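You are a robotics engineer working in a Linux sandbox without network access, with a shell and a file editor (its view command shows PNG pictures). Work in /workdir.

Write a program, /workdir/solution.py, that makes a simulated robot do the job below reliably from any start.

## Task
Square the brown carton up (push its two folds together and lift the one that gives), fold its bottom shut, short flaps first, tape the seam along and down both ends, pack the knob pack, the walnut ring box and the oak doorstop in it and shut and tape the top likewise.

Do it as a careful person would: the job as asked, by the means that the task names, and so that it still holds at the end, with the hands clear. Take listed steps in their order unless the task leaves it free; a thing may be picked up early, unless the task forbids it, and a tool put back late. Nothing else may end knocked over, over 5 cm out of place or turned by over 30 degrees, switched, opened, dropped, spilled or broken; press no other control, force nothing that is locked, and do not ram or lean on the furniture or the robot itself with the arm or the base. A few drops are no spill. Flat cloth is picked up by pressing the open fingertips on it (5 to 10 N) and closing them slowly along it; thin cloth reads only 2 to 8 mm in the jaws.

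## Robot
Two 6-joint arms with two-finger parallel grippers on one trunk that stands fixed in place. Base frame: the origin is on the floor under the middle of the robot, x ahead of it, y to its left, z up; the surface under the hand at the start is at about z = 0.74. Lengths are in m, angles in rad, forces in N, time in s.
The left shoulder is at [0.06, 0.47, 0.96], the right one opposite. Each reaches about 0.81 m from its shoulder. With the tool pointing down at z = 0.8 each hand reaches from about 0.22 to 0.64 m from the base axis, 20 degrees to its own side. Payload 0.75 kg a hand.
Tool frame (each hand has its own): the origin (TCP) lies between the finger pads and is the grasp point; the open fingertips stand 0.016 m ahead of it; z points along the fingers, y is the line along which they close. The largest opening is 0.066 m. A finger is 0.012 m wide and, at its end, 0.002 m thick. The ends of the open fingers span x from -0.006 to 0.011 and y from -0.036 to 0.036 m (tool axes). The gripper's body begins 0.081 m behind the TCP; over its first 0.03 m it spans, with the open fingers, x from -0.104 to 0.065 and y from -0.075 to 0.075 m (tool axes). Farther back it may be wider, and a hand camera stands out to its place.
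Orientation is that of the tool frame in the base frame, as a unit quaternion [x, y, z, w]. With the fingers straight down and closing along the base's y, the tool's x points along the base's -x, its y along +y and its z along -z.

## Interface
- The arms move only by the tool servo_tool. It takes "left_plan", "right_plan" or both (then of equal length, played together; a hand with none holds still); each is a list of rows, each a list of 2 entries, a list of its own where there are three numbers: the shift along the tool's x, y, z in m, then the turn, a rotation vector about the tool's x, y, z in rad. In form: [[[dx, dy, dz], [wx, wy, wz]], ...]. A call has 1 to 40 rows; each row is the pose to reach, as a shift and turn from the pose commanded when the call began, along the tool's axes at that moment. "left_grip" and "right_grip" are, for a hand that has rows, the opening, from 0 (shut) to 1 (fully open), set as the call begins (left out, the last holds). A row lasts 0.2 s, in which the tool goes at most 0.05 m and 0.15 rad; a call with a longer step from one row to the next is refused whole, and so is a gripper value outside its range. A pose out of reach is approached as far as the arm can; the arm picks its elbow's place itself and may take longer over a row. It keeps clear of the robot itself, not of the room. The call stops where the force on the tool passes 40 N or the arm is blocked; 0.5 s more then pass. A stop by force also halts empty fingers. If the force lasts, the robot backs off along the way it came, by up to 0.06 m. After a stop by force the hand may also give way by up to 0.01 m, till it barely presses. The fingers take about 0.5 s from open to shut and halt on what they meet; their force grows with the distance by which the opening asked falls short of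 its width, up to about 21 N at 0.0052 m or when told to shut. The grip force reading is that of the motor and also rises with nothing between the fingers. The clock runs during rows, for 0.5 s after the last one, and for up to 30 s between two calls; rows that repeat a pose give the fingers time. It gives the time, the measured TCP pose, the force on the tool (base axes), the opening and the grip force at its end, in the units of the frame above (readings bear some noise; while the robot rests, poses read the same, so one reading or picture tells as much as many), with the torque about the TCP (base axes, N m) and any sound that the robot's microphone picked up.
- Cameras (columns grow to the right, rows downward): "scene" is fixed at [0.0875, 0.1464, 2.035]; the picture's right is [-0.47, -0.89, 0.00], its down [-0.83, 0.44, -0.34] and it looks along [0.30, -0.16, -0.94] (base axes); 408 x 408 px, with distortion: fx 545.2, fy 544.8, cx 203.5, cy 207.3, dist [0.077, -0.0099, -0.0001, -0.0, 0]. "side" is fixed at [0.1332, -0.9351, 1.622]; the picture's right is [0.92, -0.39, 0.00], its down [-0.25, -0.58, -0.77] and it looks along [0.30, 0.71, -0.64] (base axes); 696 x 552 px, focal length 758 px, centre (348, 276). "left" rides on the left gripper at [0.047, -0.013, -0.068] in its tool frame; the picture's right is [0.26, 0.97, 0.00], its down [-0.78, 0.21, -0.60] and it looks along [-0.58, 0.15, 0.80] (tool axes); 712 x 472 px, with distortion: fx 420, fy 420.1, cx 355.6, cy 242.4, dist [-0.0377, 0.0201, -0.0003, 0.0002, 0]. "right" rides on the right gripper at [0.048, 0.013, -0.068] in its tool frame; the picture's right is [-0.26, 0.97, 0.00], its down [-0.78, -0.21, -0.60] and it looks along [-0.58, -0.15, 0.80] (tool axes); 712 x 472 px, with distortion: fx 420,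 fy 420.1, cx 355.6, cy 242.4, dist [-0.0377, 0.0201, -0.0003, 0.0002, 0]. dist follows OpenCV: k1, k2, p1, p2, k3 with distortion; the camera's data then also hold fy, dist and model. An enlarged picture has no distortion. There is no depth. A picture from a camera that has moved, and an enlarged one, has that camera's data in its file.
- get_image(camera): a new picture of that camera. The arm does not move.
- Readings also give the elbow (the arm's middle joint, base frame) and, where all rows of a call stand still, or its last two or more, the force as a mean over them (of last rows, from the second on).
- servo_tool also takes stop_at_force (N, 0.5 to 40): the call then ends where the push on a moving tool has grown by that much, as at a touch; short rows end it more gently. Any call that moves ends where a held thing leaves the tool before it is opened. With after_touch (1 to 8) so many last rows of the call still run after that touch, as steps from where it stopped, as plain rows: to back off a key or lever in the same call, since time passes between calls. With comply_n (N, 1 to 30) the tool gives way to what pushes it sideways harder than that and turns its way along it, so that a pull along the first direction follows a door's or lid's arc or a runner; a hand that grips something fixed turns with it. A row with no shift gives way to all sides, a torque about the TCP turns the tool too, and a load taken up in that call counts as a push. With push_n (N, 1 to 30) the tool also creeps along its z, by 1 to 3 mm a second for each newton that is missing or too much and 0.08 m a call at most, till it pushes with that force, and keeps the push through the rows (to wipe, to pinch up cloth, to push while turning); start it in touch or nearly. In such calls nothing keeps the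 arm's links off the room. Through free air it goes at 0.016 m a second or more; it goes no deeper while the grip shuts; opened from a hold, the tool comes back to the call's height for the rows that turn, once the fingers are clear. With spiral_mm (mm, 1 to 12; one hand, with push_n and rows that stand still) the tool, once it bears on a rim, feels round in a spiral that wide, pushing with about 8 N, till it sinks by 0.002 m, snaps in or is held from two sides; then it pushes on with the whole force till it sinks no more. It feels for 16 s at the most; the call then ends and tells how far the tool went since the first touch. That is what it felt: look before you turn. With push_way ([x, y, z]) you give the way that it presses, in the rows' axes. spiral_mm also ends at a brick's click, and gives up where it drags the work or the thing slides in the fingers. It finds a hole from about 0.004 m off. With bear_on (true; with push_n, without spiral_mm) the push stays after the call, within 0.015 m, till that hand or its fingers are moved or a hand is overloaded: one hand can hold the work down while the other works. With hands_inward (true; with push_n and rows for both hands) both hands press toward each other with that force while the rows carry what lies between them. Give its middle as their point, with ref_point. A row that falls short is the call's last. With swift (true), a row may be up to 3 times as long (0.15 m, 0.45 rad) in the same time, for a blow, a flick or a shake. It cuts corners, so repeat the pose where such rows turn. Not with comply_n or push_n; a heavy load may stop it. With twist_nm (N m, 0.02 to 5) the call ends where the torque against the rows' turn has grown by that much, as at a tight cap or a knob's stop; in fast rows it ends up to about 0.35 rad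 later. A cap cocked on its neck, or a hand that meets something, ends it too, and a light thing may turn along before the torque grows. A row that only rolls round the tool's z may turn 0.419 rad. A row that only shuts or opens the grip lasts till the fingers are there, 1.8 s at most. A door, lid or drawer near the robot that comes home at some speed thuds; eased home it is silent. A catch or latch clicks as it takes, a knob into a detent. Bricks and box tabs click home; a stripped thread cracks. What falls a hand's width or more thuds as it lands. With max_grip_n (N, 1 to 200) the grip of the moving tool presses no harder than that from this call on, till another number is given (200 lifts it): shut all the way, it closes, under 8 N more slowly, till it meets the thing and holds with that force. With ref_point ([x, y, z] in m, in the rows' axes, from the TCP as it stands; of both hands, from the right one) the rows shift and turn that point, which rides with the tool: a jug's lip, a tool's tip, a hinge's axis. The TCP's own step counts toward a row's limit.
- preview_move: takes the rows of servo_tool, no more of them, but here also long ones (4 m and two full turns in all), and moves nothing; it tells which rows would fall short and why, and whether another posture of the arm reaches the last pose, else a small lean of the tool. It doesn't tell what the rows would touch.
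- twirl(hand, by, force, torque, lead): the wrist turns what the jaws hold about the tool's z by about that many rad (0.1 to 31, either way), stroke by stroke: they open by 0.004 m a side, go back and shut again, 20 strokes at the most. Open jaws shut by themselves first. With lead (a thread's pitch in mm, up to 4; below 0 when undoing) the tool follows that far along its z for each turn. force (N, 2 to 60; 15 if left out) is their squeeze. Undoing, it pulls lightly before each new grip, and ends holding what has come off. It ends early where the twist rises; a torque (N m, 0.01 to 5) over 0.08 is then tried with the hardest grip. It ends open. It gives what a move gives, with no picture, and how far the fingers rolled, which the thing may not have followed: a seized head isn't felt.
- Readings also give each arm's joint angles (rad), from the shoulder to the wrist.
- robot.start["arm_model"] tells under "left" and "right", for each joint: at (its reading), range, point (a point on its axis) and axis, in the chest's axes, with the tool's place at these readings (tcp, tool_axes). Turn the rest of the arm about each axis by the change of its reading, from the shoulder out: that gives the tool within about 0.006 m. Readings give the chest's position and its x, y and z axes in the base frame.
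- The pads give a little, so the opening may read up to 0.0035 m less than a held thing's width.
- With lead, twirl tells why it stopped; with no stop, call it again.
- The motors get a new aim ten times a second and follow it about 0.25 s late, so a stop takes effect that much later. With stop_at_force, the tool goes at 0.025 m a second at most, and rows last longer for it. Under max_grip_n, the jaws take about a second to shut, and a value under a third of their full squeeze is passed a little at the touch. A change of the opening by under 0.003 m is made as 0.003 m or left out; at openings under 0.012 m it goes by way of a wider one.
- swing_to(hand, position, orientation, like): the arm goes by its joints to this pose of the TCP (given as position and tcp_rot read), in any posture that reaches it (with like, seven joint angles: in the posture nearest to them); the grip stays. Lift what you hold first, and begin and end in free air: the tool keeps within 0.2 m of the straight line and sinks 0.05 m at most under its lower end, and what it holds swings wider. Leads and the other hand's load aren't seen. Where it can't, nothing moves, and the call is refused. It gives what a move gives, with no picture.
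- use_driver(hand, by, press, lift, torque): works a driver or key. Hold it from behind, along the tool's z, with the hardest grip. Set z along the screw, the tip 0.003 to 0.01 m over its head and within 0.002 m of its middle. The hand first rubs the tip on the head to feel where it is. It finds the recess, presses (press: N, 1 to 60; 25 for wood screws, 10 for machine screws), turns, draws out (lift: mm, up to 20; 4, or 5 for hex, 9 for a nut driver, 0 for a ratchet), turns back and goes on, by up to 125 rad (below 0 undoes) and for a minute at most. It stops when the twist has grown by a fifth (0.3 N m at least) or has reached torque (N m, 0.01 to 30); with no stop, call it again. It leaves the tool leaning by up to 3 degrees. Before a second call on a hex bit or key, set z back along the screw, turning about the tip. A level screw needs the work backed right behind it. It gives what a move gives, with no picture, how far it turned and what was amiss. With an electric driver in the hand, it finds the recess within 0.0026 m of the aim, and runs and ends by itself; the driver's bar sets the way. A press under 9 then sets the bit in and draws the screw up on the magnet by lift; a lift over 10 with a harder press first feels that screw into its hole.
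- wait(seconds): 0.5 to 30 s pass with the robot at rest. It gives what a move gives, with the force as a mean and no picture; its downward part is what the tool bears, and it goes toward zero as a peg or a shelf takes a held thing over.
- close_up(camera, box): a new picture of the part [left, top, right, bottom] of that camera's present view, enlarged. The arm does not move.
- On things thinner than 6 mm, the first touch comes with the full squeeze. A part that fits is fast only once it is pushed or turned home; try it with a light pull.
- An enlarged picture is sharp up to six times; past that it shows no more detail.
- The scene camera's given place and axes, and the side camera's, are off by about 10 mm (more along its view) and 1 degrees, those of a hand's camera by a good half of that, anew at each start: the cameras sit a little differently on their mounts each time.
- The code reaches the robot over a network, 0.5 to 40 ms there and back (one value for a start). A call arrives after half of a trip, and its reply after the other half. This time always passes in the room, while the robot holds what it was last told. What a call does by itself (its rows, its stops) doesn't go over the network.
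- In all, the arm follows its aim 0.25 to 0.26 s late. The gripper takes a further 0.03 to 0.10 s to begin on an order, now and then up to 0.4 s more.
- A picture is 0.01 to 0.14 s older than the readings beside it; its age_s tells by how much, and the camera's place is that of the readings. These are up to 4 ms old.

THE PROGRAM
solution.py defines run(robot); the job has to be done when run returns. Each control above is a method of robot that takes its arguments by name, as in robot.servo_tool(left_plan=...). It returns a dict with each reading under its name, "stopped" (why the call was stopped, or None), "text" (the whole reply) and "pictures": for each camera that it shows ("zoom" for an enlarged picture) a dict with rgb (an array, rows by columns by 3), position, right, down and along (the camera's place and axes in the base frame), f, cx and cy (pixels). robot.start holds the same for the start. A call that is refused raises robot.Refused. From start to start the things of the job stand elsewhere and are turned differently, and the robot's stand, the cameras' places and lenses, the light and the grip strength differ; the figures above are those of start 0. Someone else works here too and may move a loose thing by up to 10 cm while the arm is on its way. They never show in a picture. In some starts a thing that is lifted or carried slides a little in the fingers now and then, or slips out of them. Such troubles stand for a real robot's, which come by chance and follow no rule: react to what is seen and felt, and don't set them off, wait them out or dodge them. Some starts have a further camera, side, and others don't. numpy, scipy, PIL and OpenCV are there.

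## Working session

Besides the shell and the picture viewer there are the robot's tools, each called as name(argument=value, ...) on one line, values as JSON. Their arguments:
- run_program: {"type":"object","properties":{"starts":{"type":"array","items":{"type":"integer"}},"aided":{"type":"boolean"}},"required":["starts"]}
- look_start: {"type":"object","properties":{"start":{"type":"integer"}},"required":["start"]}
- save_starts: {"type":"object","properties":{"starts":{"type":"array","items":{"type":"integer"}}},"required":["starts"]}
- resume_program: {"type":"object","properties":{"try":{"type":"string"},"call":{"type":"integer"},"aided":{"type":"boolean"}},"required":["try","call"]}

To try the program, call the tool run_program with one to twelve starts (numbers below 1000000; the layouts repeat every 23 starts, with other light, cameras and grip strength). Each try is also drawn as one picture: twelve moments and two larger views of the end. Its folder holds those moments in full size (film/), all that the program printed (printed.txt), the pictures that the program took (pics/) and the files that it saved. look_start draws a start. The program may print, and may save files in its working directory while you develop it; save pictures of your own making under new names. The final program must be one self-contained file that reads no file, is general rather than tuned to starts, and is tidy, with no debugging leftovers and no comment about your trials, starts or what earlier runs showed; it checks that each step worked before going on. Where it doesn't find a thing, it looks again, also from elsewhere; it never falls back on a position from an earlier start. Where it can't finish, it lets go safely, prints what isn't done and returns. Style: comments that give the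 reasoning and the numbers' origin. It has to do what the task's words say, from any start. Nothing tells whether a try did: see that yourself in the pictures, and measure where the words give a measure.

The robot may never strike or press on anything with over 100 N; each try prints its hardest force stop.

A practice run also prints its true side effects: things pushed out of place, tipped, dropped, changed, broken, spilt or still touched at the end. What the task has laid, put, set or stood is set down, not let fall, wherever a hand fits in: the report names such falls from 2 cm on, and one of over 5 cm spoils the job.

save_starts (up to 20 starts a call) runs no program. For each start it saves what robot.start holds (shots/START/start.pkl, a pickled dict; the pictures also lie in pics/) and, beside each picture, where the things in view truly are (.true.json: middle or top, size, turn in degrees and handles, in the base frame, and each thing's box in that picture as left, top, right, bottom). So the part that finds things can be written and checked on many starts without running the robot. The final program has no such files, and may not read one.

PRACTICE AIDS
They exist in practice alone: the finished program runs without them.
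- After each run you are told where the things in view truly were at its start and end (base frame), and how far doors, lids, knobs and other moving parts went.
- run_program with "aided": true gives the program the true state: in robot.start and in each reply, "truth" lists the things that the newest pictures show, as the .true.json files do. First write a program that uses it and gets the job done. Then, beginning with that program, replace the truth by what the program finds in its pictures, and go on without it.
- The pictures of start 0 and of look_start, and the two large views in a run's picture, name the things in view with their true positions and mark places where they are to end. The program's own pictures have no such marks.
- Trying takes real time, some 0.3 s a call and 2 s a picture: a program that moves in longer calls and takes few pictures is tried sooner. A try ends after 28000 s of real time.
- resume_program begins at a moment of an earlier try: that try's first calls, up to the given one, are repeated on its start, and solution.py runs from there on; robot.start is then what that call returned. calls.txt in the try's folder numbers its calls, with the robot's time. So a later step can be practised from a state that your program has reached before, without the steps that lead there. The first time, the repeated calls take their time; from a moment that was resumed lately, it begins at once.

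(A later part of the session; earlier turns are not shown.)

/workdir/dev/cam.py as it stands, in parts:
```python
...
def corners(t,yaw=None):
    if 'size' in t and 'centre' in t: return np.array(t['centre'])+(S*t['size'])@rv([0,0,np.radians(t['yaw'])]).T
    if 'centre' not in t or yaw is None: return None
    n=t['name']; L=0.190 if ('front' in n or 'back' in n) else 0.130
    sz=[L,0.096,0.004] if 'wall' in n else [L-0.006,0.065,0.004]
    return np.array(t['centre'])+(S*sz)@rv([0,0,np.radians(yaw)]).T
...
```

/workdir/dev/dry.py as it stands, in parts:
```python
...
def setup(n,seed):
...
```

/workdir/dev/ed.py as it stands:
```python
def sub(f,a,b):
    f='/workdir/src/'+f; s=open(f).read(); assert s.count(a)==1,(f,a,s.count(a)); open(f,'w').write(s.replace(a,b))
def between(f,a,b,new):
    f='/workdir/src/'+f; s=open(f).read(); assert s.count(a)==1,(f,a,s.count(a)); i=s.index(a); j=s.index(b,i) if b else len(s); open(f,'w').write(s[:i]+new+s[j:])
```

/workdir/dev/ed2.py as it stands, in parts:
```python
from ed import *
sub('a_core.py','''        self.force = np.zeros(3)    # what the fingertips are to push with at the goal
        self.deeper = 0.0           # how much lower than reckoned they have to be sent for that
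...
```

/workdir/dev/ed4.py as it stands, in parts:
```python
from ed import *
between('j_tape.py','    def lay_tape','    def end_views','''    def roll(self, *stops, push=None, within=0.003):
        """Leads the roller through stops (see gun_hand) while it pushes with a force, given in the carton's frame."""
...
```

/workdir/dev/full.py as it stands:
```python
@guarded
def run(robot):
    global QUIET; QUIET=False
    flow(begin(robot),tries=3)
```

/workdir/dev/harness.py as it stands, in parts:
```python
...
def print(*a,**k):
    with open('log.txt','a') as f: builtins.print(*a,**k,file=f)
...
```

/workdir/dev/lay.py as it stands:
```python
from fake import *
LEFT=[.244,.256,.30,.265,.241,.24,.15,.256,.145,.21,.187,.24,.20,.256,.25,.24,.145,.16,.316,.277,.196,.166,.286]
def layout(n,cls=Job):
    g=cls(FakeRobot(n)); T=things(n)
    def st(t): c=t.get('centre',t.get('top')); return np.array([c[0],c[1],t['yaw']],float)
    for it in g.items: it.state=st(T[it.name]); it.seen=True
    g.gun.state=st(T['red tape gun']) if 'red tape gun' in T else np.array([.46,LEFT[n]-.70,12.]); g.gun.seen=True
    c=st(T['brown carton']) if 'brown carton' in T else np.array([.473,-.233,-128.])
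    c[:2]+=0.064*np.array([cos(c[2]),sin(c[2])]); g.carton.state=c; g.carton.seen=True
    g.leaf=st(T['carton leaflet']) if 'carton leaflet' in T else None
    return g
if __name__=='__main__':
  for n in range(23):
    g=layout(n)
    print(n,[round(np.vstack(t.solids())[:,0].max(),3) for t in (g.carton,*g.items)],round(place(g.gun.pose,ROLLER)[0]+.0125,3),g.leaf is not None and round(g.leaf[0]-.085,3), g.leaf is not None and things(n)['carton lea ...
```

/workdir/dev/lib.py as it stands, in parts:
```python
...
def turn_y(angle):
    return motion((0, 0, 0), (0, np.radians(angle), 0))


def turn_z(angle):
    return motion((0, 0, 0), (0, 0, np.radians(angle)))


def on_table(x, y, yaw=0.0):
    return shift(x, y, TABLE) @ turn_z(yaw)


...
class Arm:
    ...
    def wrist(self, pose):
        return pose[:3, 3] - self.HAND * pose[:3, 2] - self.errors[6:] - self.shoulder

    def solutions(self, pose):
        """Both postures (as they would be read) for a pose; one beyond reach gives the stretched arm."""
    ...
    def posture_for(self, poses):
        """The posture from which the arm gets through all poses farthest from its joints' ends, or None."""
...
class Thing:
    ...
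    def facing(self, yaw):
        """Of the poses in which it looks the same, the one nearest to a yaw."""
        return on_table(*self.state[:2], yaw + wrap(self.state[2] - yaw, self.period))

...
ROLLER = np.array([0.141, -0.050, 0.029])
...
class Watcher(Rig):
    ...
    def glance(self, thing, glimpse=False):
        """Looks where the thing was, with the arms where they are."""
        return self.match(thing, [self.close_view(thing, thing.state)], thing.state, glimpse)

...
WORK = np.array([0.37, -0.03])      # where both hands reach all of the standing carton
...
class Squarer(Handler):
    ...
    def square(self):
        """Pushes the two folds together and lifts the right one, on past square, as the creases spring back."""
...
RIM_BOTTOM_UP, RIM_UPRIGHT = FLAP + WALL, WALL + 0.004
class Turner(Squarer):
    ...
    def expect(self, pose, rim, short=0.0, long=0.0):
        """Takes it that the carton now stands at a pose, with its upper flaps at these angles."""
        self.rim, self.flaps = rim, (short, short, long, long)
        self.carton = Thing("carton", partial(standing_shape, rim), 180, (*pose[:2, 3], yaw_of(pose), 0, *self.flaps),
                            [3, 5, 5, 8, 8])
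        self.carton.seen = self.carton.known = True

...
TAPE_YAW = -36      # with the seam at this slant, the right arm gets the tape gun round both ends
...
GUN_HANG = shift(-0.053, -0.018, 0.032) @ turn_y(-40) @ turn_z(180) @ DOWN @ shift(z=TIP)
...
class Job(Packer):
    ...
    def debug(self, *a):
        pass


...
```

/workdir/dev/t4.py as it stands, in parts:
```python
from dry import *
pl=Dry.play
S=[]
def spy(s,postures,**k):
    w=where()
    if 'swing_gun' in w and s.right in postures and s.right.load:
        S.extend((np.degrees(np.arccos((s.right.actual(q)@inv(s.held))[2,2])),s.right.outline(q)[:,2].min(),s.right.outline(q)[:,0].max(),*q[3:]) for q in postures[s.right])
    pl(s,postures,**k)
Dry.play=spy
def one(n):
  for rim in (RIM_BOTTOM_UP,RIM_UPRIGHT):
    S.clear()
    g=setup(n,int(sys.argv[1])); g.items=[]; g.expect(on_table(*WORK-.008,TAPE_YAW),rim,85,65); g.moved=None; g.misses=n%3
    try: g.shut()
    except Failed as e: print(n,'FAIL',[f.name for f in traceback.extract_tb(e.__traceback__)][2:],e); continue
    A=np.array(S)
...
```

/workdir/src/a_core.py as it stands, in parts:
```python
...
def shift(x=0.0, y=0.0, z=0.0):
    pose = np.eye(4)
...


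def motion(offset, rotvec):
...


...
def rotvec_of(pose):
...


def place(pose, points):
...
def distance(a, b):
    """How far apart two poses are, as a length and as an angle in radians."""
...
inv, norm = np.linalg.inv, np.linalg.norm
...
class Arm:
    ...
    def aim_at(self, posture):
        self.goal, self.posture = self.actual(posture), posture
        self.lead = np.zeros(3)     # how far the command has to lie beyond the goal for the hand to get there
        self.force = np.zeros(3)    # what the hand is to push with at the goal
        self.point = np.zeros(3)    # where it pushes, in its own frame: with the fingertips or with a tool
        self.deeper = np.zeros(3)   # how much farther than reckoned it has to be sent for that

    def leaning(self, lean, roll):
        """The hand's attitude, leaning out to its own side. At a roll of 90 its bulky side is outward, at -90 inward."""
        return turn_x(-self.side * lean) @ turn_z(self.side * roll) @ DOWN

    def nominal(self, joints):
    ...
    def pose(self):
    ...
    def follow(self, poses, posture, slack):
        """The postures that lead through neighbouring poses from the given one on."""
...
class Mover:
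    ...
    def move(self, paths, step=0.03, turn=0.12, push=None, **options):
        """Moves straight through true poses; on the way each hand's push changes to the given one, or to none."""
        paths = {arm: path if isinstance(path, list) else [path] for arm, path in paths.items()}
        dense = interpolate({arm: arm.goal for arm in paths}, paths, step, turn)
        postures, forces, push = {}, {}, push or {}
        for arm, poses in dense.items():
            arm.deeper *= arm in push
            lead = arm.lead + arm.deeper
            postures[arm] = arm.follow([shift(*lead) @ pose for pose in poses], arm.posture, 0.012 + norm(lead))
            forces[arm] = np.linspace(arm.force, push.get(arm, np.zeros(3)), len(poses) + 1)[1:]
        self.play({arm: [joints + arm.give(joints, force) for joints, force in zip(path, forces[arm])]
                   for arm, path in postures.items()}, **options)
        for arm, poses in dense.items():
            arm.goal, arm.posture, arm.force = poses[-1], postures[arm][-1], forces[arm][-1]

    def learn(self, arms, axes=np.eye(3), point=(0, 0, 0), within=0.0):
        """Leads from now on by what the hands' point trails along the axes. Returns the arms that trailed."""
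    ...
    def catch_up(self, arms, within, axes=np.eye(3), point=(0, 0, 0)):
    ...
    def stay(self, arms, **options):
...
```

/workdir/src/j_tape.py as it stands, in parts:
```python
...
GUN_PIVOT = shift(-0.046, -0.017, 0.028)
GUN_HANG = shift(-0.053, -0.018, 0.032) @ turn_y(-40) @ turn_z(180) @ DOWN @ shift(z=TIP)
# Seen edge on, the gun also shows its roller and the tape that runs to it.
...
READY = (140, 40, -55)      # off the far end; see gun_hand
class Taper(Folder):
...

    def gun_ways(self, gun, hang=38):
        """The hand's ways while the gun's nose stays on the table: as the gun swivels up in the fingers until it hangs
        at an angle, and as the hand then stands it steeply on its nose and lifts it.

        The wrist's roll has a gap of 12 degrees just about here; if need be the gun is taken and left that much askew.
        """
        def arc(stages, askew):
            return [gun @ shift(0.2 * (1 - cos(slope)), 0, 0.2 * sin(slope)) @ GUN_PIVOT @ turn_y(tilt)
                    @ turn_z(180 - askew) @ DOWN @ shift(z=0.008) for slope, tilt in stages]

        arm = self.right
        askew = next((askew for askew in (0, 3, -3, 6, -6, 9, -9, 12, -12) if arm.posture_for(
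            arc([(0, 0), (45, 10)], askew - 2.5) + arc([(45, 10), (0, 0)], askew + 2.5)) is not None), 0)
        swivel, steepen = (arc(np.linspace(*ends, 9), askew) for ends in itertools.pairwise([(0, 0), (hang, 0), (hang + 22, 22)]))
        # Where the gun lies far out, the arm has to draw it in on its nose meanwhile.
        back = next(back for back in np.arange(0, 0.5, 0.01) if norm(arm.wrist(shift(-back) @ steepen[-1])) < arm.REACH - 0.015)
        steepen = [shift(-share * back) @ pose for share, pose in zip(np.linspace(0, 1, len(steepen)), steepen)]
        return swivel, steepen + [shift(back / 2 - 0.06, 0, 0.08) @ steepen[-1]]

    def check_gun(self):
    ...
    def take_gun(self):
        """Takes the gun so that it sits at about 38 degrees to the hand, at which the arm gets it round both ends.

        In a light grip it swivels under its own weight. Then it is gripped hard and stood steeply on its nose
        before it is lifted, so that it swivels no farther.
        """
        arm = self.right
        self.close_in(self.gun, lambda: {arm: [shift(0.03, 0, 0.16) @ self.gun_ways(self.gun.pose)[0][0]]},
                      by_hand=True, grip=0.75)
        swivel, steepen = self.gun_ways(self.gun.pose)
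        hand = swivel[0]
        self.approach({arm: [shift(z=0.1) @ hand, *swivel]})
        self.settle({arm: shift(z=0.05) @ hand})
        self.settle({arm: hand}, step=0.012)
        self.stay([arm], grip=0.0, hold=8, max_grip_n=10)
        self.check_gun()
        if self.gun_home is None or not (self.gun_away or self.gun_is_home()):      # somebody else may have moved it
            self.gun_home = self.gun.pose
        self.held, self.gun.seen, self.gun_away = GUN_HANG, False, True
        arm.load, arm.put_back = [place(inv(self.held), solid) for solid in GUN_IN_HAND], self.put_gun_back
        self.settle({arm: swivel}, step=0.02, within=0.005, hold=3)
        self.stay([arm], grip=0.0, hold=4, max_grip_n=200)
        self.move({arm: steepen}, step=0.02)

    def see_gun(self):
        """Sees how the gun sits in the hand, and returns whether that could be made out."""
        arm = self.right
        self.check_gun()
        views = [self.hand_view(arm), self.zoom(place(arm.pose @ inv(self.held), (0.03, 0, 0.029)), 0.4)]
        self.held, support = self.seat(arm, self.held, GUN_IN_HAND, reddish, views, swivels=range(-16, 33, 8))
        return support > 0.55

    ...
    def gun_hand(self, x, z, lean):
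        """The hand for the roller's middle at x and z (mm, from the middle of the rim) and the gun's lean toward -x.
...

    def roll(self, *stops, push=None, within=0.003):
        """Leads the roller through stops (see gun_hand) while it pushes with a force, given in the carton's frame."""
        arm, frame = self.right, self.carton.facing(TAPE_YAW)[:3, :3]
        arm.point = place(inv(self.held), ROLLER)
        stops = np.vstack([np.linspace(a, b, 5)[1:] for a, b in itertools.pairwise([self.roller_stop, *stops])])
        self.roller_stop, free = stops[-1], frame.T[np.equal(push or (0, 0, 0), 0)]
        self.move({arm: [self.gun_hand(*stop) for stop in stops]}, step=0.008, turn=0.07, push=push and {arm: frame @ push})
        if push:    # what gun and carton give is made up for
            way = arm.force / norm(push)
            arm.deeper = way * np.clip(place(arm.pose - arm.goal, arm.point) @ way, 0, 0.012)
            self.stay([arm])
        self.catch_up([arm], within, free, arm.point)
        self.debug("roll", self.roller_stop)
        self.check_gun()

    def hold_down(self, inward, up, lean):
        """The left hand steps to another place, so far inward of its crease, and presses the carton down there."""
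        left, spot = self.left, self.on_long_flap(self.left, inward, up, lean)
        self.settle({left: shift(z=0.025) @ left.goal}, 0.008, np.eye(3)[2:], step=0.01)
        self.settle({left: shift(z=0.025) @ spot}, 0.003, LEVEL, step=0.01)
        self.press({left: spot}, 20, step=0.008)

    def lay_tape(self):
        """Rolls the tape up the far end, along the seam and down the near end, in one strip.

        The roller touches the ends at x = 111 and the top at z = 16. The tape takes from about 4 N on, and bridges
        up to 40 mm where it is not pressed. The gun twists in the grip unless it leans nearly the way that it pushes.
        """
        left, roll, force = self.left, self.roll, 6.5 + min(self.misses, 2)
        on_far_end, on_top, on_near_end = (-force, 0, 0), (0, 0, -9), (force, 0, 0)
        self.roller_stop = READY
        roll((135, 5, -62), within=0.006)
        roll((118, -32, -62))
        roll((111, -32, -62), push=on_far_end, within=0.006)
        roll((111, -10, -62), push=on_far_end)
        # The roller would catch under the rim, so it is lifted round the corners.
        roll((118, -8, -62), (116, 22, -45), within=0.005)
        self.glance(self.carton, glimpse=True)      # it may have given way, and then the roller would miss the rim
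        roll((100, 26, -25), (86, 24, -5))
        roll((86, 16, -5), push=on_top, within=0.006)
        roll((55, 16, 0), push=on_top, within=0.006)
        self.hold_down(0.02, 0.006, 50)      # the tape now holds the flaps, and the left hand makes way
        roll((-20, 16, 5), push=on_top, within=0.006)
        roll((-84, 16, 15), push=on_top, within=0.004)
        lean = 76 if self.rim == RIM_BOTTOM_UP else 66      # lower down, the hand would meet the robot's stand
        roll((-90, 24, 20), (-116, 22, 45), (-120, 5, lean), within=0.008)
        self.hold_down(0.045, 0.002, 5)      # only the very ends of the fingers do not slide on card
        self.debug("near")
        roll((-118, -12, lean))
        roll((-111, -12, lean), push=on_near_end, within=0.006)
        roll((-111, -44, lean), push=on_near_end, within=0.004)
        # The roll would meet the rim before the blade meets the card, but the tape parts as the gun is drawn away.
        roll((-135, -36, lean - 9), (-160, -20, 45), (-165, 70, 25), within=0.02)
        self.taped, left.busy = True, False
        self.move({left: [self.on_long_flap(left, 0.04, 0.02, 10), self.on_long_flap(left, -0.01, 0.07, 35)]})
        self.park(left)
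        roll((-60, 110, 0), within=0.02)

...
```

View /workdir/dev/m.png

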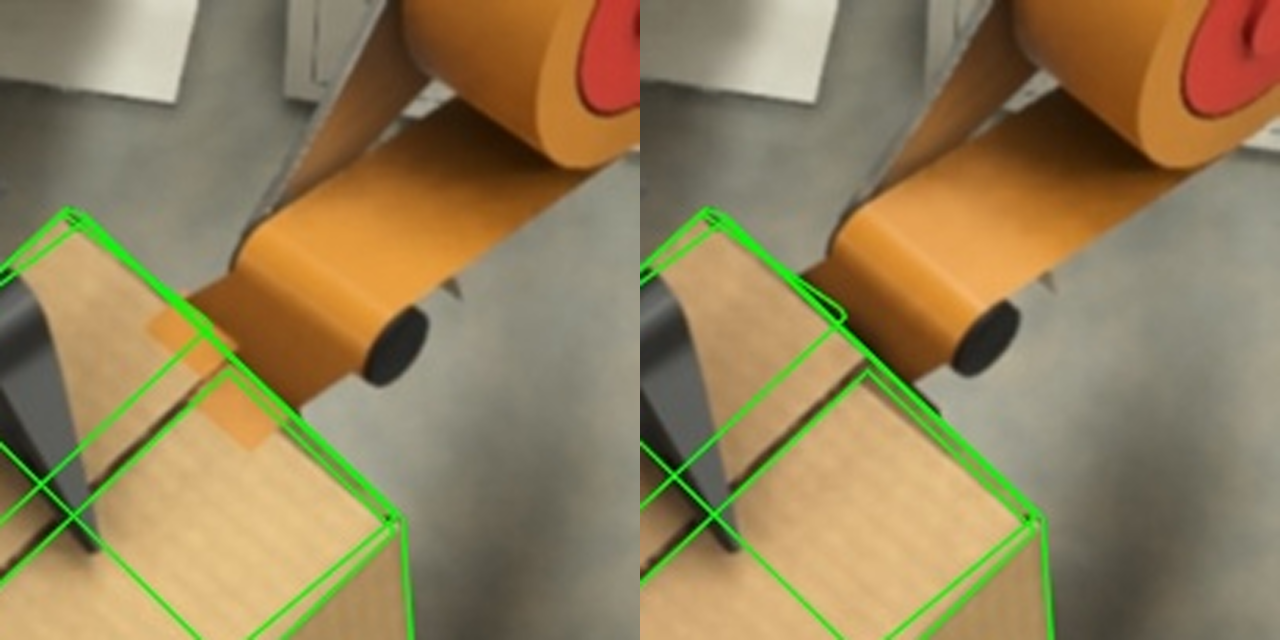

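```bash
cd /workdir/dev
cat > ed5.py <<'E'
from ed import *
sub('a_core.py','''        self.force = np.zeros(3)  ''','''        self.slant = np.zeros(3)    # the same for its attitude, as a rotation vector; this matters only with a long tool
        self.force = np.zeros(3)  ''')
sub('a_core.py','''    def leaning(self''','''    def led(self, pose):
        """What has to be commanded for a pose."""
        turned = motion((0, 0, 0), self.slant) @ pose
        return shift(*self.lead + self.deeper + place(pose - turned, self.point)) @ turned

    def leaning(self''')
sub('a_core.py','''            lead = arm.lead + arm.deeper
            postures[arm] = arm.follow([shift(*lead) @ pose for pose in poses], arm.posture, 0.012 + norm(lead))
''','''            slack = 0.012 + distance(arm.goal, arm.led(arm.goal))[0]
            postures[arm] = arm.follow([arm.led(pose) for pose in poses], arm.posture, slack)
''')
sub('j_tape.py','def see_gun(self):','def see_gun(self, swivels=range(-16, 33, 8)):')
sub('j_tape.py','views, swivels=range(-16, 33, 8))','views, swivels)')
between('j_tape.py','    def roll(self','    def hold_down','''    def roll(self, *stops, push=None, along="xyz", within=0.003):
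        """Leads the roller through stops (see gun_hand) and makes it catch up along some of the carton's axes.

        It may push with a force meanwhile. A gun that is pressed on swivels square to the card, so it is held square.
        """
        arm, frame = self.right, self.carton.facing(TAPE_YAW)[:3, :3]
        arm.point = place(inv(self.held), ROLLER)
        stops = np.vstack([np.linspace(a, b, 5)[1:] for a, b in itertools.pairwise([self.roller_stop, *stops])])
        self.roller_stop, axes = stops[-1], frame.T[[axis in along for axis in "xyz"]]
        self.move({arm: [self.gun_hand(*stop) for stop in stops]}, step=0.008, turn=0.07, push=push and {arm: frame @ push})
        arm.slant = np.clip(arm.slant + 0.8 * rotvec_of(arm.goal @ inv(arm.pose)), -0.07, 0.07)
        if push:    # what gun and carton give is made up for
            way = arm.force / norm(push)
            arm.deeper = way * np.clip(place(arm.pose - arm.goal, arm.point) @ way, 0, 0.01)
            self.learn([arm], axes, arm.point, within)
            self.stay([arm])
        self.catch_up([arm], within, axes, arm.point)
        self.debug("roll", self.roller_stop)
        self.check_gun()

    def aim_anew(self):
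        """The carton may have given way and the gun swivelled, and the tape takes only within 12 mm of the seam's line."""
        self.see_gun(swivels=(0,))
        self.glance(self.carton, glimpse=True)

''')
between('j_tape.py','        left, roll, force =','        # The roll would meet','''        left, roll, force = self.left, self.roll, 6.5 + min(self.misses, 2)
        on_far_end, on_top, on_near_end = (-force, 0, 0), (0, 0, -8), (force, 0, 0)
        self.roller_stop = READY
        roll((135, 5, -62), within=0.008)
        roll((118, -28, -62), within=0.004)
        roll((111, -28, -62), push=on_far_end, along="y")
        roll((111, -12, -62), push=on_far_end, along="yz", within=0.004)
        # The roller would catch under the rim, so it is lifted round the corners.
        roll((118, -10, -62), (116, 22, -45), within=0.006)
        self.aim_anew()
        roll((100, 26, -25), (86, 24, -5), within=0.004)
        roll((86, 16, -5), push=on_top, along="y")
        roll((52, 16, 0), push=on_top, along="y")
        self.hold_down(0.02, 0.006, 50)      # the tape now holds the flaps, and the left hand makes way
        roll((-20, 16, 5), push=on_top, along="y")
        roll((-90, 16, 15), push=on_top, along="y")
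        lean = 76 if self.rim == RIM_BOTTOM_UP else 66      # lower down, the hand would meet the robot's stand
        roll((-94, 24, 20), (-118, 22, 45), (-122, 5, lean), within=0.01)
        self.hold_down(0.045, 0.002, 5)      # only the very ends of the fingers do not slide on card
        self.aim_anew()
        roll((-118, -10, lean), within=0.004)
        roll((-111, -10, lean), push=on_near_end, along="y")
        roll((-111, -42, lean), push=on_near_end, along="yz", within=0.004)
''')
sub('j_tape.py','roll((-135, -36, lean - 9), (-160, -20, 45), (-165, 70, 25), within=0.02)','roll((-135, -36, lean - 9), (-160, -20, 45), (-165, 70, 25), along="")')
sub('j_tape.py','roll((-60, 110, 0), within=0.02)','roll((-60, 110, 0), along="")')
E
python3 ed5.py; cd ..; grep -n "arm.lead\|\.lead" src/*.py | cut -c1-140; dev/build.sh dev/full.py; cd dev; OMP_NUM_THREADS=1 timeout 560 python3 t4.py 0 2>&1 | tail -50 | cut -c1-200 | grep -v "{}" | grep -v "{('stand[^}]*}" | sort -n
```

```text
src/a_core.py:164:        self.lead = np.zeros(3)     # how far the command has to lie beyond the goal for the hand to get there
src/a_core.py:173:        return shift(*self.lead + self.deeper + place(pose - turned, self.point)) @ turned
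src/a_core.py:378:            arm.lead = np.clip(arm.lead + 0.9 * lags[arm], -0.03, (0.03, 0.03, 0.04))
src/c_cal.py:136:            arm.goal = shift(*-arm.lead) @ arm.actual(arm.posture)
src/g_square.py:107:                arm.lead[:2] = 0    # or the hands would drag the carton on as they ease off
```

```bash
cd /workdir/runs; grep -E "FAIL|SOUND|STOP|tape [01]|NOT DONE|==" 096_start28/log.txt | cut -c1-150; grep -E "swing_gun|put_gun|bring_gun" 096_start28/trace.txt | tail -22 | cut -c1-150; echo; grep -E "FAIL|SOUND|STOP|tape [01]|NOT DONE|==" 096_start32/log.txt | cut -c1-150;  grep -E "swing_gun|put_gun|bring_gun|take_gun" 096_start32/trace.txt | cut -c1-130 | grep "gun \[" | head -50
```

```text
== cal 51
== survey 93
== square 239
== stand 263
419 tape 1.00 [35. 60.]
== bottom 419
== over 451
== knob 525
== doorstop 556
570 FAIL pack>pick : the walnut ring box is not held squarely
== ring 609
782 tape 0.07 [10. 10.]
782 FAIL shut>check_tape : the tape does not run all along the seam and down both ends
885 STOP stopped in row 8 (right hand): the held thing left the tool; the commanded pose is now the measured one
885 FAIL shut>tidy_gun>put_gun_back>swing_gun>swing : stopped in row 8 (right hand): the held thing left the tool; the commanded pose is now the measu
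909 FAIL shut>tidy_gun>find : the tape gun is not to be seen
NOT DONE top
715 servo swing<swing_gun r [441 -461 1032] c[-3 -1 15] F[6 1 -2] w22 [gun [432 -435 993] 72 t76]
716 servo swing<swing_gun r [566 -382 1024] c[-1 1 25] F[7 2 -4] w22 [gun [539 -386 986] 158 t73]
717 servo swing<swing_gun r [547 -255 1023] c[-1 1 26] F[8 4 -2] w22 [gun [534 -276 985] -158 t72]
718 servo swing<swing_gun r [515 -139 1064] c[-4 1 30] F[6 4 -2] w22 [gun [523 -151 1021] 152 t90]
719 servo bring_gun<shut r [610 -215 937] c[3 1 22] F[-9 0 -4] w22 [gun [584 -201 899] 142 t89]
764 servo swing<swing_gun r [434 -152 1093] c[1 -2 9] F[1 0 -2] w22 [gun [424 -169 1050] -169 t82]
765 servo swing<swing_gun r [476 -305 1069] c[1 -4 7] F[0 0 -2] w22 [gun [455 -307 1028] 137 t83]
766 servo swing<swing_gun r [417 -408 1045] c[-2 -4 6] F[2 0 -3] w22 [gun [406 -390 1004] 63 t84]
767 servo swing<swing_gun r [410 -422 1009] c[0 -1 4] F[0 -1 -3] w22 [gun [422 -399 970] 18 t77]
770 servo settle<put_gun_back r [454 -425 923] c[3 -2 16] F[7 2 -4] w22 [gun [479 -400 891] 13 t57]
771 servo settle<put_gun_back r [375 -441 764] c[0 0 0] F[0 0 0] w22 [gun [419 -412 771] 13 t1]
772 servo grip<put_gun_back r [374 -441 763] c[0 -1 1] F[0 0 2] w50
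773 servo rise<put_gun_back r [368 -443 912] c[6 1 12] F[-1 0 -4] w50
831 servo swing<swing_gun r [437 -463 1031] c[-3 -1 15] F[7 0 -4] w22 [gun [428 -437 989] 71 t76]
832 servo swing<swing_gun r [565 -382 1023] c[-1 0 24] F[9 2 -2] w22 [gun [538 -385 983] 156 t73]
833 servo swing<swing_gun r [548 -253 1021] c[-2 1 27] F[7 2 -1] w22 [gun [534 -275 981] -157 t72]
834 servo swing<swing_gun r [517 -135 1063] c[-4 1 31] F[7 4 -3] w22 [gun [524 -148 1017] 170 t89]
835 servo bring_gun<shut r [612 -209 938] c[4 1 21] F[-10 -1 -3] w22 [gun [584 -195 898] 143 t89]
882 servo swing<swing_gun r [436 -153 1095] c[1 -2 11] F[0 -1 -4] w22 [gun [418 -170 1050] -172 t75]
883 servo swing<swing_gun r [477 -306 1073] c[0 -4 7] F[2 1 -1] w22 [gun [452 -302 1029] 133 t76]
884 servo swing<swing_gun r [416 -409 1048] c[-2 -3 5] F[-1 0 -2] w22 [gun [408 -384 1003] 63 t77]
885 servo swing<swing_gun r [411 -423 1014] c[-1 -1 0] F[1 0 2] w0 [gun [273 -336 783] -3 t85]

== cal 46
== survey 98
== square 230
== stand 255
418 tape 1.00 [10. 55.]
418 FAIL shut>check_tape : the tape does not run all along the seam and down both ends
477 FAIL shut>lay_tape>roll>settle>follow : the right arm does not reach [ 0.618 -0.179  1.054]
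558 STOP stopped in row 5 (right hand): the held thing left the tool; the commanded pose is now the measured one
558 FAIL shut>bring_gun : stopped in row 5 (right hand): the held thing left the tool; the commanded pose is now the measured 
NOT DONE bottom
341 servo settle<take_gun r [468 -558 867] c[9 1 18] F[-1 0 -5] w22 [gun [506 -530 848] 12 t35]
344 servo take_gun<shut r [478 -542 1010] c[-5 -2 20] F[10 -1 -3] w22 [gun [498 -518 968] 13 t69]
345 servo swing<swing_gun r [493 -555 1045] c[-4 0 21] F[10 1 -1] w22 [gun [481 -524 999] 75 t78]
346 servo swing<swing_gun r [605 -447 1054] c[-2 1 27] F[8 1 -2] w22 [gun [569 -447 1009] 149 t74]
347 servo swing<swing_gun r [583 -280 1068] c[-3 -1 29] F[6 3 -2] w22 [gun [559 -305 1024] -165 t74]
348 servo swing<swing_gun r [525 -128 1124] c[-6 -1 32] F[8 4 -2] w22 [gun [527 -147 1074] 104 t92]
349 servo bring_gun<shut r [622 -204 998] c[1 3 23] F[-12 -1 -4] w22 [gun [586 -196 953] 141 t91]
399 servo swing<swing_gun r [475 -162 1142] c[-1 -2 12] F[-2 -3 -5] w22 [gun [450 -182 1096] -179 t77]
400 servo swing<swing_gun r [538 -340 1085] c[-4 -3 26] F[5 2 -3] w22 [gun [502 -336 1035] 144 t77]
401 servo swing<swing_gun r [491 -482 1061] c[-3 -1 6] F[1 0 -3] w22 [gun [481 -453 1012] 64 t79]
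402 servo swing<swing_gun r [464 -545 1007] c[-2 -1 7] F[3 -1 -1] w22 [gun [482 -522 959] 9 t76]
405 servo settle<put_gun_back r [501 -549 917] c[2 -1 20] F[8 0 -5] w22 [gun [531 -524 882] 11 t55]
406 servo settle<put_gun_back r [426 -564 765] c[0 -1 2] F[1 0 -1] w22 [gun [469 -535 773] 11 t2]
467 servo settle<take_gun r [461 -552 866] c[8 1 17] F[-1 0 -6] w22 [gun [500 -524 848] 12 t35]
470 servo take_gun<shut r [475 -537 1009] c[-5 -2 20] F[10 -1 -2] w22 [gun [496 -513 967] 13 t71]
471 servo swing<swing_gun r [493 -555 1044] c[-4 1 20] F[7 1 -3] w22 [gun [480 -527 993] 88 t84]
472 servo swing<swing_gun r [611 -445 1053] c[-3 1 28] F[10 2 -2] w22 [gun [577 -447 1002] 154 t81]
473 servo swing<swing_gun r [589 -280 1066] c[-3 1 30] F[6 2 -2] w22 [gun [568 -304 1017] -167 t80]
474 servo swing<swing_gun r [531 -126 1123] c[-7 0 32] F[10 5 0] w22 [gun [537 -142 1070] 72 t99]
475 servo bring_gun<shut r [613 -185 1035] c[-2 4 24] F[-12 -2 -6] w22 [gun [583 -178 980] 134 t96]
482 servo swing<swing_gun r [337 -630 1061] c[3 -1 11] F[-4 1 -6] w22 [gun [297 -638 1011] 168 t72]
483 servo swing<swing_gun r [372 -684 1064] c[3 -1 11] F[-5 1 -8] w22 [gun [342 -657 1014] 113 t73]
484 servo swing<swing_gun r [392 -629 1046] c[1 1 9] F[-6 -1 -6] w22 [gun [398 -593 994] 51 t76]
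485 servo swing<swing_gun r [461 -547 1004] c[1 1 9] F[-8 1 -7] w22 [gun [481 -523 951] 12 t77]
488 servo settle<put_gun_back r [504 -548 922] c[2 0 17] F[6 -1 -2] w22 [gun [537 -521 880] 12 t58]
489 servo settle<put_gun_back r [429 -563 766] c[0 -1 2] F[0 0 0] w22 [gun [478 -533 775] 11 t2]
550 servo settle<take_gun r [469 -551 865] c[8 2 17] F[-2 0 -5] w22 [gun [510 -522 847] 12 t35]
553 servo take_gun<shut r [477 -536 1009] c[-4 -1 20] F[9 0 -3] w22 [gun [499 -512 965] 13 t70]
554 servo swing<swing_gun r [492 -551 1045] c[-5 1 20] F[9 0 -2] w22 [gun [481 -519 997] 75 t78]
555 servo swing<swing_gun r [605 -445 1054] c[-5 0 27] F[10 2 -2] w22 [gun [568 -444 1008] 150 t75]
556 servo swing<swing_gun r [581 -282 1069] c[-3 0 28] F[8 3 -2] w22 [gun [555 -307 1024] -164 t74]
557 servo swing<swing_gun r [523 -131 1125] c[-5 -1 31] F[8 4 -1] w22 [gun [526 -153 1074] 93 t92]
```

```bash
cd /workdir/runs; for d in 08[89]_* 09[0-6]_*; do [ -f $d/log.txt ] || continue; x=$(grep -E "FAIL.*(held thing left|not in the hand)" $d/log.txt | sed -E 's/ : .*//; s/FAIL //' | tr '\n' ';'); [ -n "$x" ] && echo "$d last=$(grep '^==' $d/log.txt | tail -1 | cut -d' ' -f2) $x"; done; ls -d 08[89]_* 09[0-6]_* | wc -l
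```

```text
088_start13 last=top 148 set_aside>pick>check_hold;
090_start1 last=stand 174 set_aside>pick>check_hold;224 set_aside>pick>check_hold;228 let_go let_go>set_down>check_hold the knob pack is not in the hand;231 let_go let_go>set_down>check_hold the knob pack is not in the hand;
090_start5 last=ring 731 shut>seal>take_gun;
090_start6 last=survey 105 set_aside>set_down>approach>swing;
091_start2 last=ring 776 shut>lay_tape>roll>check_gun;898 shut>lay_tape>roll>check_gun;1017 shut>lay_tape>roll>check_gun;
091_start3 last=top 346 shut>take_gun>settle;
091_start5 last=top 364 shut>take_gun>settle;474 shut>lay_tape>roll>check_gun;
092_start10 last=stand 197 set_aside>pick;236 set_aside>pick;
092_start2 last=top 440 shut>take_gun>settle;
092_start6 last=top 99 set_aside>pick;164 set_aside>set_down>approach>swing;
093_start10 last=top 384 shut>take_gun>settle;632 pack>close_in>approach>swing;
094_start22 last=top 153 set_aside>pick;
094_start24 last=stand 509 shut>tidy_gun>put_gun_back>settle;
094_start28 last=stand 614 shut>bring_gun>swing_gun>swing;
095_start20 last=top 495 set_aside>pick;
095_start24 last=top 574 pack>pick;593 pack>pick;
095_start32 last=stand 331 shut>take_gun>settle;338 let_go let_go>put_gun_back>see_gun>check_gun the tape gun is not in the hand;
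096_start23 last=top 584 pack>pick;
096_start28 last=ring 885 shut>tidy_gun>put_gun_back>swing_gun>swing;
096_start32 last=stand 558 shut>bring_gun;
096_start40 last=stand 186 set_aside>pick;
72
```

```bash
cd /workdir/runs; for d in 09[456]_*; do echo -n "${d/start/}:"; awk '/ held :/{f=1} /hold seat/{if(f){f=0; gsub(/[\[\]]/," "); printf " (%s,%s,%s %s)", $4,$6,$8,$10}}' $d/log.txt; echo -n "; "; done; echo; cd ../dev; cat > t5.py <<'E'
from dry import *
g=setup(0,0); g.items=[]
for rim in (RIM_BOTTOM_UP,RIM_UPRIGHT):
  for dx,yaw in ((0,-36),(0.01,-33),(0.02,-30)):
    g.expect(on_table(*WORK-.008+(dx,0),yaw),rim,85,65)
    for sw in (-25,-15,-8,0,8,15,25):
        g.held=GUN_HANG@turn_y(-sw); out=[]
        for stop in [(135,5,-62),(111,-12,-62),(116,22,-45),(86,24,-5),(-90,16,15),(-122,5,76 if rim==RIM_BOTTOM_UP else 66),(-111,-42,76 if rim==RIM_BOTTOM_UP else 66),(-165,70,25)]:
            h=g.gun_hand(*stop); G=h@inv(g.held); F=g.carton.facing(TAPE_YAW); ax=F[:3,:3].T@G[:3,0]
            q=min(g.right.solutions(h),key=lambda q:q[4]<0)
            out.append('%3.0f/%3.0f'%(np.degrees(np.arctan2(ax[0],-ax[2])),norm(g.right.wrist(h))*1e3))
        ok=g.right.posture_for([g.gun_hand(*s) for s in [(135,5,-62),(111,-30,-62),(116,22,-45),(86,24,-5),(-90,16,15),(-122,5,70),(-111,-42,70),(-165,70,25)]]) is not None
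        print('%.2f'%rim,dx,sw,'hang %.0f'%np.degrees(np.arccos(g.held[0,2])),*out,ok)
E
OMP_NUM_THREADS=1 python3 t5.py
```

```text
094_14: (5,1,-1 0.84) (5,2,-1 0.85); 094_16: (1,3,1 0.67) (-1,4,3 0.68); 094_20: (3,0,-4 0.84) (5,1,-1 0.86) (4,0,0 0.83); 094_21: (3,0,3 0.68) (4,0,1 0.66) (5,0,2 0.66); 094_22: (6,3,0 0.80) (12,10,-8 0.78); 094_23: (5,1,1 0.77) (7,1,-1 0.76); 094_24: (1,3,-2 0.86) (3,5,-1 0.85); 094_25: (4,3,0 0.70) (4,1,1 0.65); 094_26: (4,1,0 0.74) (1,-1,1 0.79); 094_27: (1,4,-1 0.80) (3,1,0 0.87); 094_28: (1,3,-2 0.75) (2,5,-3 0.74); 094_7:; 095_14: (3,0,-1 0.85) (5,1,-1 0.81); 095_20: (4,1,0 0.80) (3,1,-4 0.83); 095_21:; 095_23:; 095_24: (0,5,-2 0.79) (0,4,-3 0.83); 095_25: (3,1,2 0.71) (3,0,0 0.63); 095_28: (0,2,-3 0.69) (0,2,-3 0.77) (2,5,-8 0.76); 095_29: (0,1,0 0.66) (0,2,0 0.75); 095_30: (7,0,1 0.62) (3,-1,2 0.60); 095_31: (-1,1,2 0.62) (4,1,1 0.75); 095_32:; 095_7: (7,-2,1 0.81) (4,-2,2 0.79); 096_21: (3,1,2 0.67) (4,0,2 0.62); 096_23: (7,1,2 0.77) (5,-1,-1 0.77); 096_28: (-1,3,-1 0.78) (1,3,-3 0.75) (3,4,-3 0.77); 096_32: (7,0,-5 0.71) (11,1,-11 0.63); 096_33: (3,2,-1 0.69) (4,1,-1 0.76); 096_34: (4,-1,0 0.77) (2,-3,0 0.84); 096_35: (2,3,0 0.65) (-1,1,-1 0.62); 096_36: (0,2,1 0.66) (3,1,-1 0.72); 096_37: (5,-2,-1 0.86) (1,-1,2 0.78); 096_38:; 096_39: (3,4,-5 0.68) (0,1,0 0.67) (-1,3,0 0.67); 096_40: (4,1,-6 0.84) (7,3,-8 0.83) (3,-2,-2 0.80); 
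0.16 0 -25 hang 25 -46/645 -46/625 -34/625  -5/583  15/584  57/649  57/630  19/647 False
0.16 0 -15 hang 35 -47/610 -49/592 -36/591  -5/546  15/547  57/613  57/594  19/612 False
0.16 0 -8 hang 42 -53/592 -62/582 -45/575  -5/520  15/521  61/592  72/591  22/592 True
0.16 0 0 hang 50 -62/572 -62/553 -45/546  -5/491  15/491  76/578  76/567  25/567 True
0.16 0 8 hang 58 -62/543 -62/524 -45/517  -5/463  15/463  76/548  76/537  25/538 True
0.16 0 15 hang 65 -62/519 -62/500 -45/493  -5/440  15/439  76/522  76/512  25/513 True
0.16 0 25 hang 75 -62/486 -62/468 -45/461  -5/411  15/408  76/488  76/478  25/480 True
0.16 0.01 -25 hang 25 -46/673 -46/652 -34/649  -4/595  15/579  57/629  57/610  19/637 False
0.16 0.01 -15 hang 35 -46/638 -46/617 -34/614  -5/561  15/542  57/593  70/591  19/601 False
0.16 0.01 -8 hang 42 -46/613 -46/592 -36/592  -5/535  15/515  76/584  76/573  25/583 False
0.16 0.01 0 hang 50 -52/591 -62/583 -45/574  -5/507  15/486  76/554  76/544  25/553 True
0.16 0.01 8 hang 58 -62/574 -62/554 -45/545  -5/479  15/457  76/525  76/514  25/524 True
0.16 0.01 15 hang 65 -62/549 -62/530 -45/521  -5/456  15/433  76/499  76/489  25/499 True
0.16 0.01 25 hang 75 -62/516 -62/497 -45/489  -5/428  15/403  76/466  76/457  25/466 True
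0.16 0.02 -25 hang 25 -46/700 -46/679 -34/673  -4/608  15/574  57/609  58/591  19/627 False
0.16 0.02 -15 hang 35 -46/666 -46/645 -34/638  -5/575  15/537  76/587  76/576  20/592 False
0.16 0.02 -8 hang 42 -46/641 -46/620 -34/614  -5/550  15/510  76/561  76/550  25/570 False
0.16 0.02 0 hang 50 -46/613 -46/591 -38/591  -5/522  15/480  76/531  76/520  25/540 False
0.16 0.02 8 hang 58 -51/591 -62/584 -45/573  -5/495  15/452  76/501  76/491  25/511 True
0.16 0.02 15 hang 65 -62/580 -62/560 -45/549  -5/473  15/428  76/476  76/467  25/486 True
0.16 0.02 25 hang 75 -62/546 -62/527 -45/517  -5/445  15/398  76/443  76/435  25/453 True
0.10 0 -25 hang 25 -46/630 -46/611 -34/601  -5/549  15/551  50/620  50/603  19/612 False
0.10 0 -15 hang 35 -47/595 -55/591 -45/583  -5/512  15/514  53/591  60/591  25/589 False
0.10 0 -8 hang 42 -59/591 -62/578 -45/558  -5/486  15/488  66/588  66/578  25/563 True
0.10 0 0 hang 50 -62/568 -62/550 -45/530  -5/458  15/459  66/559  66/549  25/534 True
0.10 0 8 hang 58 -62/540 -62/523 -45/502  -5/431  15/432  66/530  66/521  25/506 True
0.10 0 15 hang 65 -62/517 -62/500 -45/480  -5/410  15/409  66/505  66/497  25/482 True
0.10 0 25 hang 75 -62/486 -62/470 -45/450  -5/384  15/382  66/473  66/466  25/451 True
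0.10 0.01 -25 hang 25 -46/658 -46/639 -34/626  -5/563  15/545  50/602  53/591  19/602 False
0.10 0.01 -15 hang 35 -46/624 -46/604 -34/591  -5/527  15/508  66/592  66/581  25/575 False
0.10 0.01 -8 hang 42 -46/600 -53/592 -45/587  -5/502  15/482  66/566  66/556  25/549 False
0.10 0.01 0 hang 50 -57/590 -62/580 -45/559  -5/474  15/453  66/537  66/527  25/520 True
0.10 0.01 8 hang 58 -62/571 -62/553 -45/531  -5/448  15/425  66/508  66/499  25/492 True
0.10 0.01 15 hang 65 -62/547 -62/530 -45/508  -5/427  15/403  66/483  66/476  25/468 True
0.10 0.01 25 hang 75 -62/516 -62/499 -45/479  -5/402  15/376  66/452  66/445  25/437 True
0.10 0.02 -25 hang 25 -46/686 -46/666 -34/651  -5/578  15/540  56/592  64/591  20/592 False
0.10 0.02 -15 hang 35 -46/653 -46/632 -34/617  -5/543  15/503  66/569  66/559  25/562 False
0.10 0.02 -8 hang 42 -46/629 -46/608 -34/593  -5/518  15/476  66/543  66/533  25/536 False
0.10 0.02 0 hang 50 -46/601 -52/591 -45/587  -5/491  15/447  66/514  66/504  25/506 False
0.10 0.02 8 hang 58 -56/591 -62/583 -45/560  -5/466  15/420  66/485  66/477  25/477 True
0.10 0.02 15 hang 65 -62/578 -62/560 -45/537  -5/445  15/398  66/461  66/454  25/453 True
0.10 0.02 25 hang 75 -62/546 -62/529 -45/507  -5/421  15/371  66/430  66/425  25/423 True
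```

```bash
cd /workdir/dev; cat > ed6.py <<'E'
from ed import *
sub('j_tape.py','@ turn_y(-40) @ turn_z(180)','@ turn_y(-36) @ turn_z(180)')
sub('j_tape.py','gun, hang=38)','gun, hang=34)')
sub('j_tape.py','about 38 degrees','about 35 degrees')
E
python3 ed6.py; sed -i 's/tries=3/tries=4/' full.py; cd ..; dev/build.sh dev/full.py; cd dev; OMP_NUM_THREADS=1 timeout 560 python3 t4.py 1 2>&1 | tail -50 | cut -c1-200 | grep -v "{}" | grep -v "{('stand[^}]*}" | sort -n
```

```text
13 67 slope 52.0 low 0.833 far 0.606 {('stand', 'take_gun'): 17, ('stand', 'bring_gun'): 8, ('stand', 'lay_tape>roll'): 59, ('stand', 'tidy_gun>put_gun_back'): 8, ('stand', 'tidy_gun>put_gun_back>grip
```

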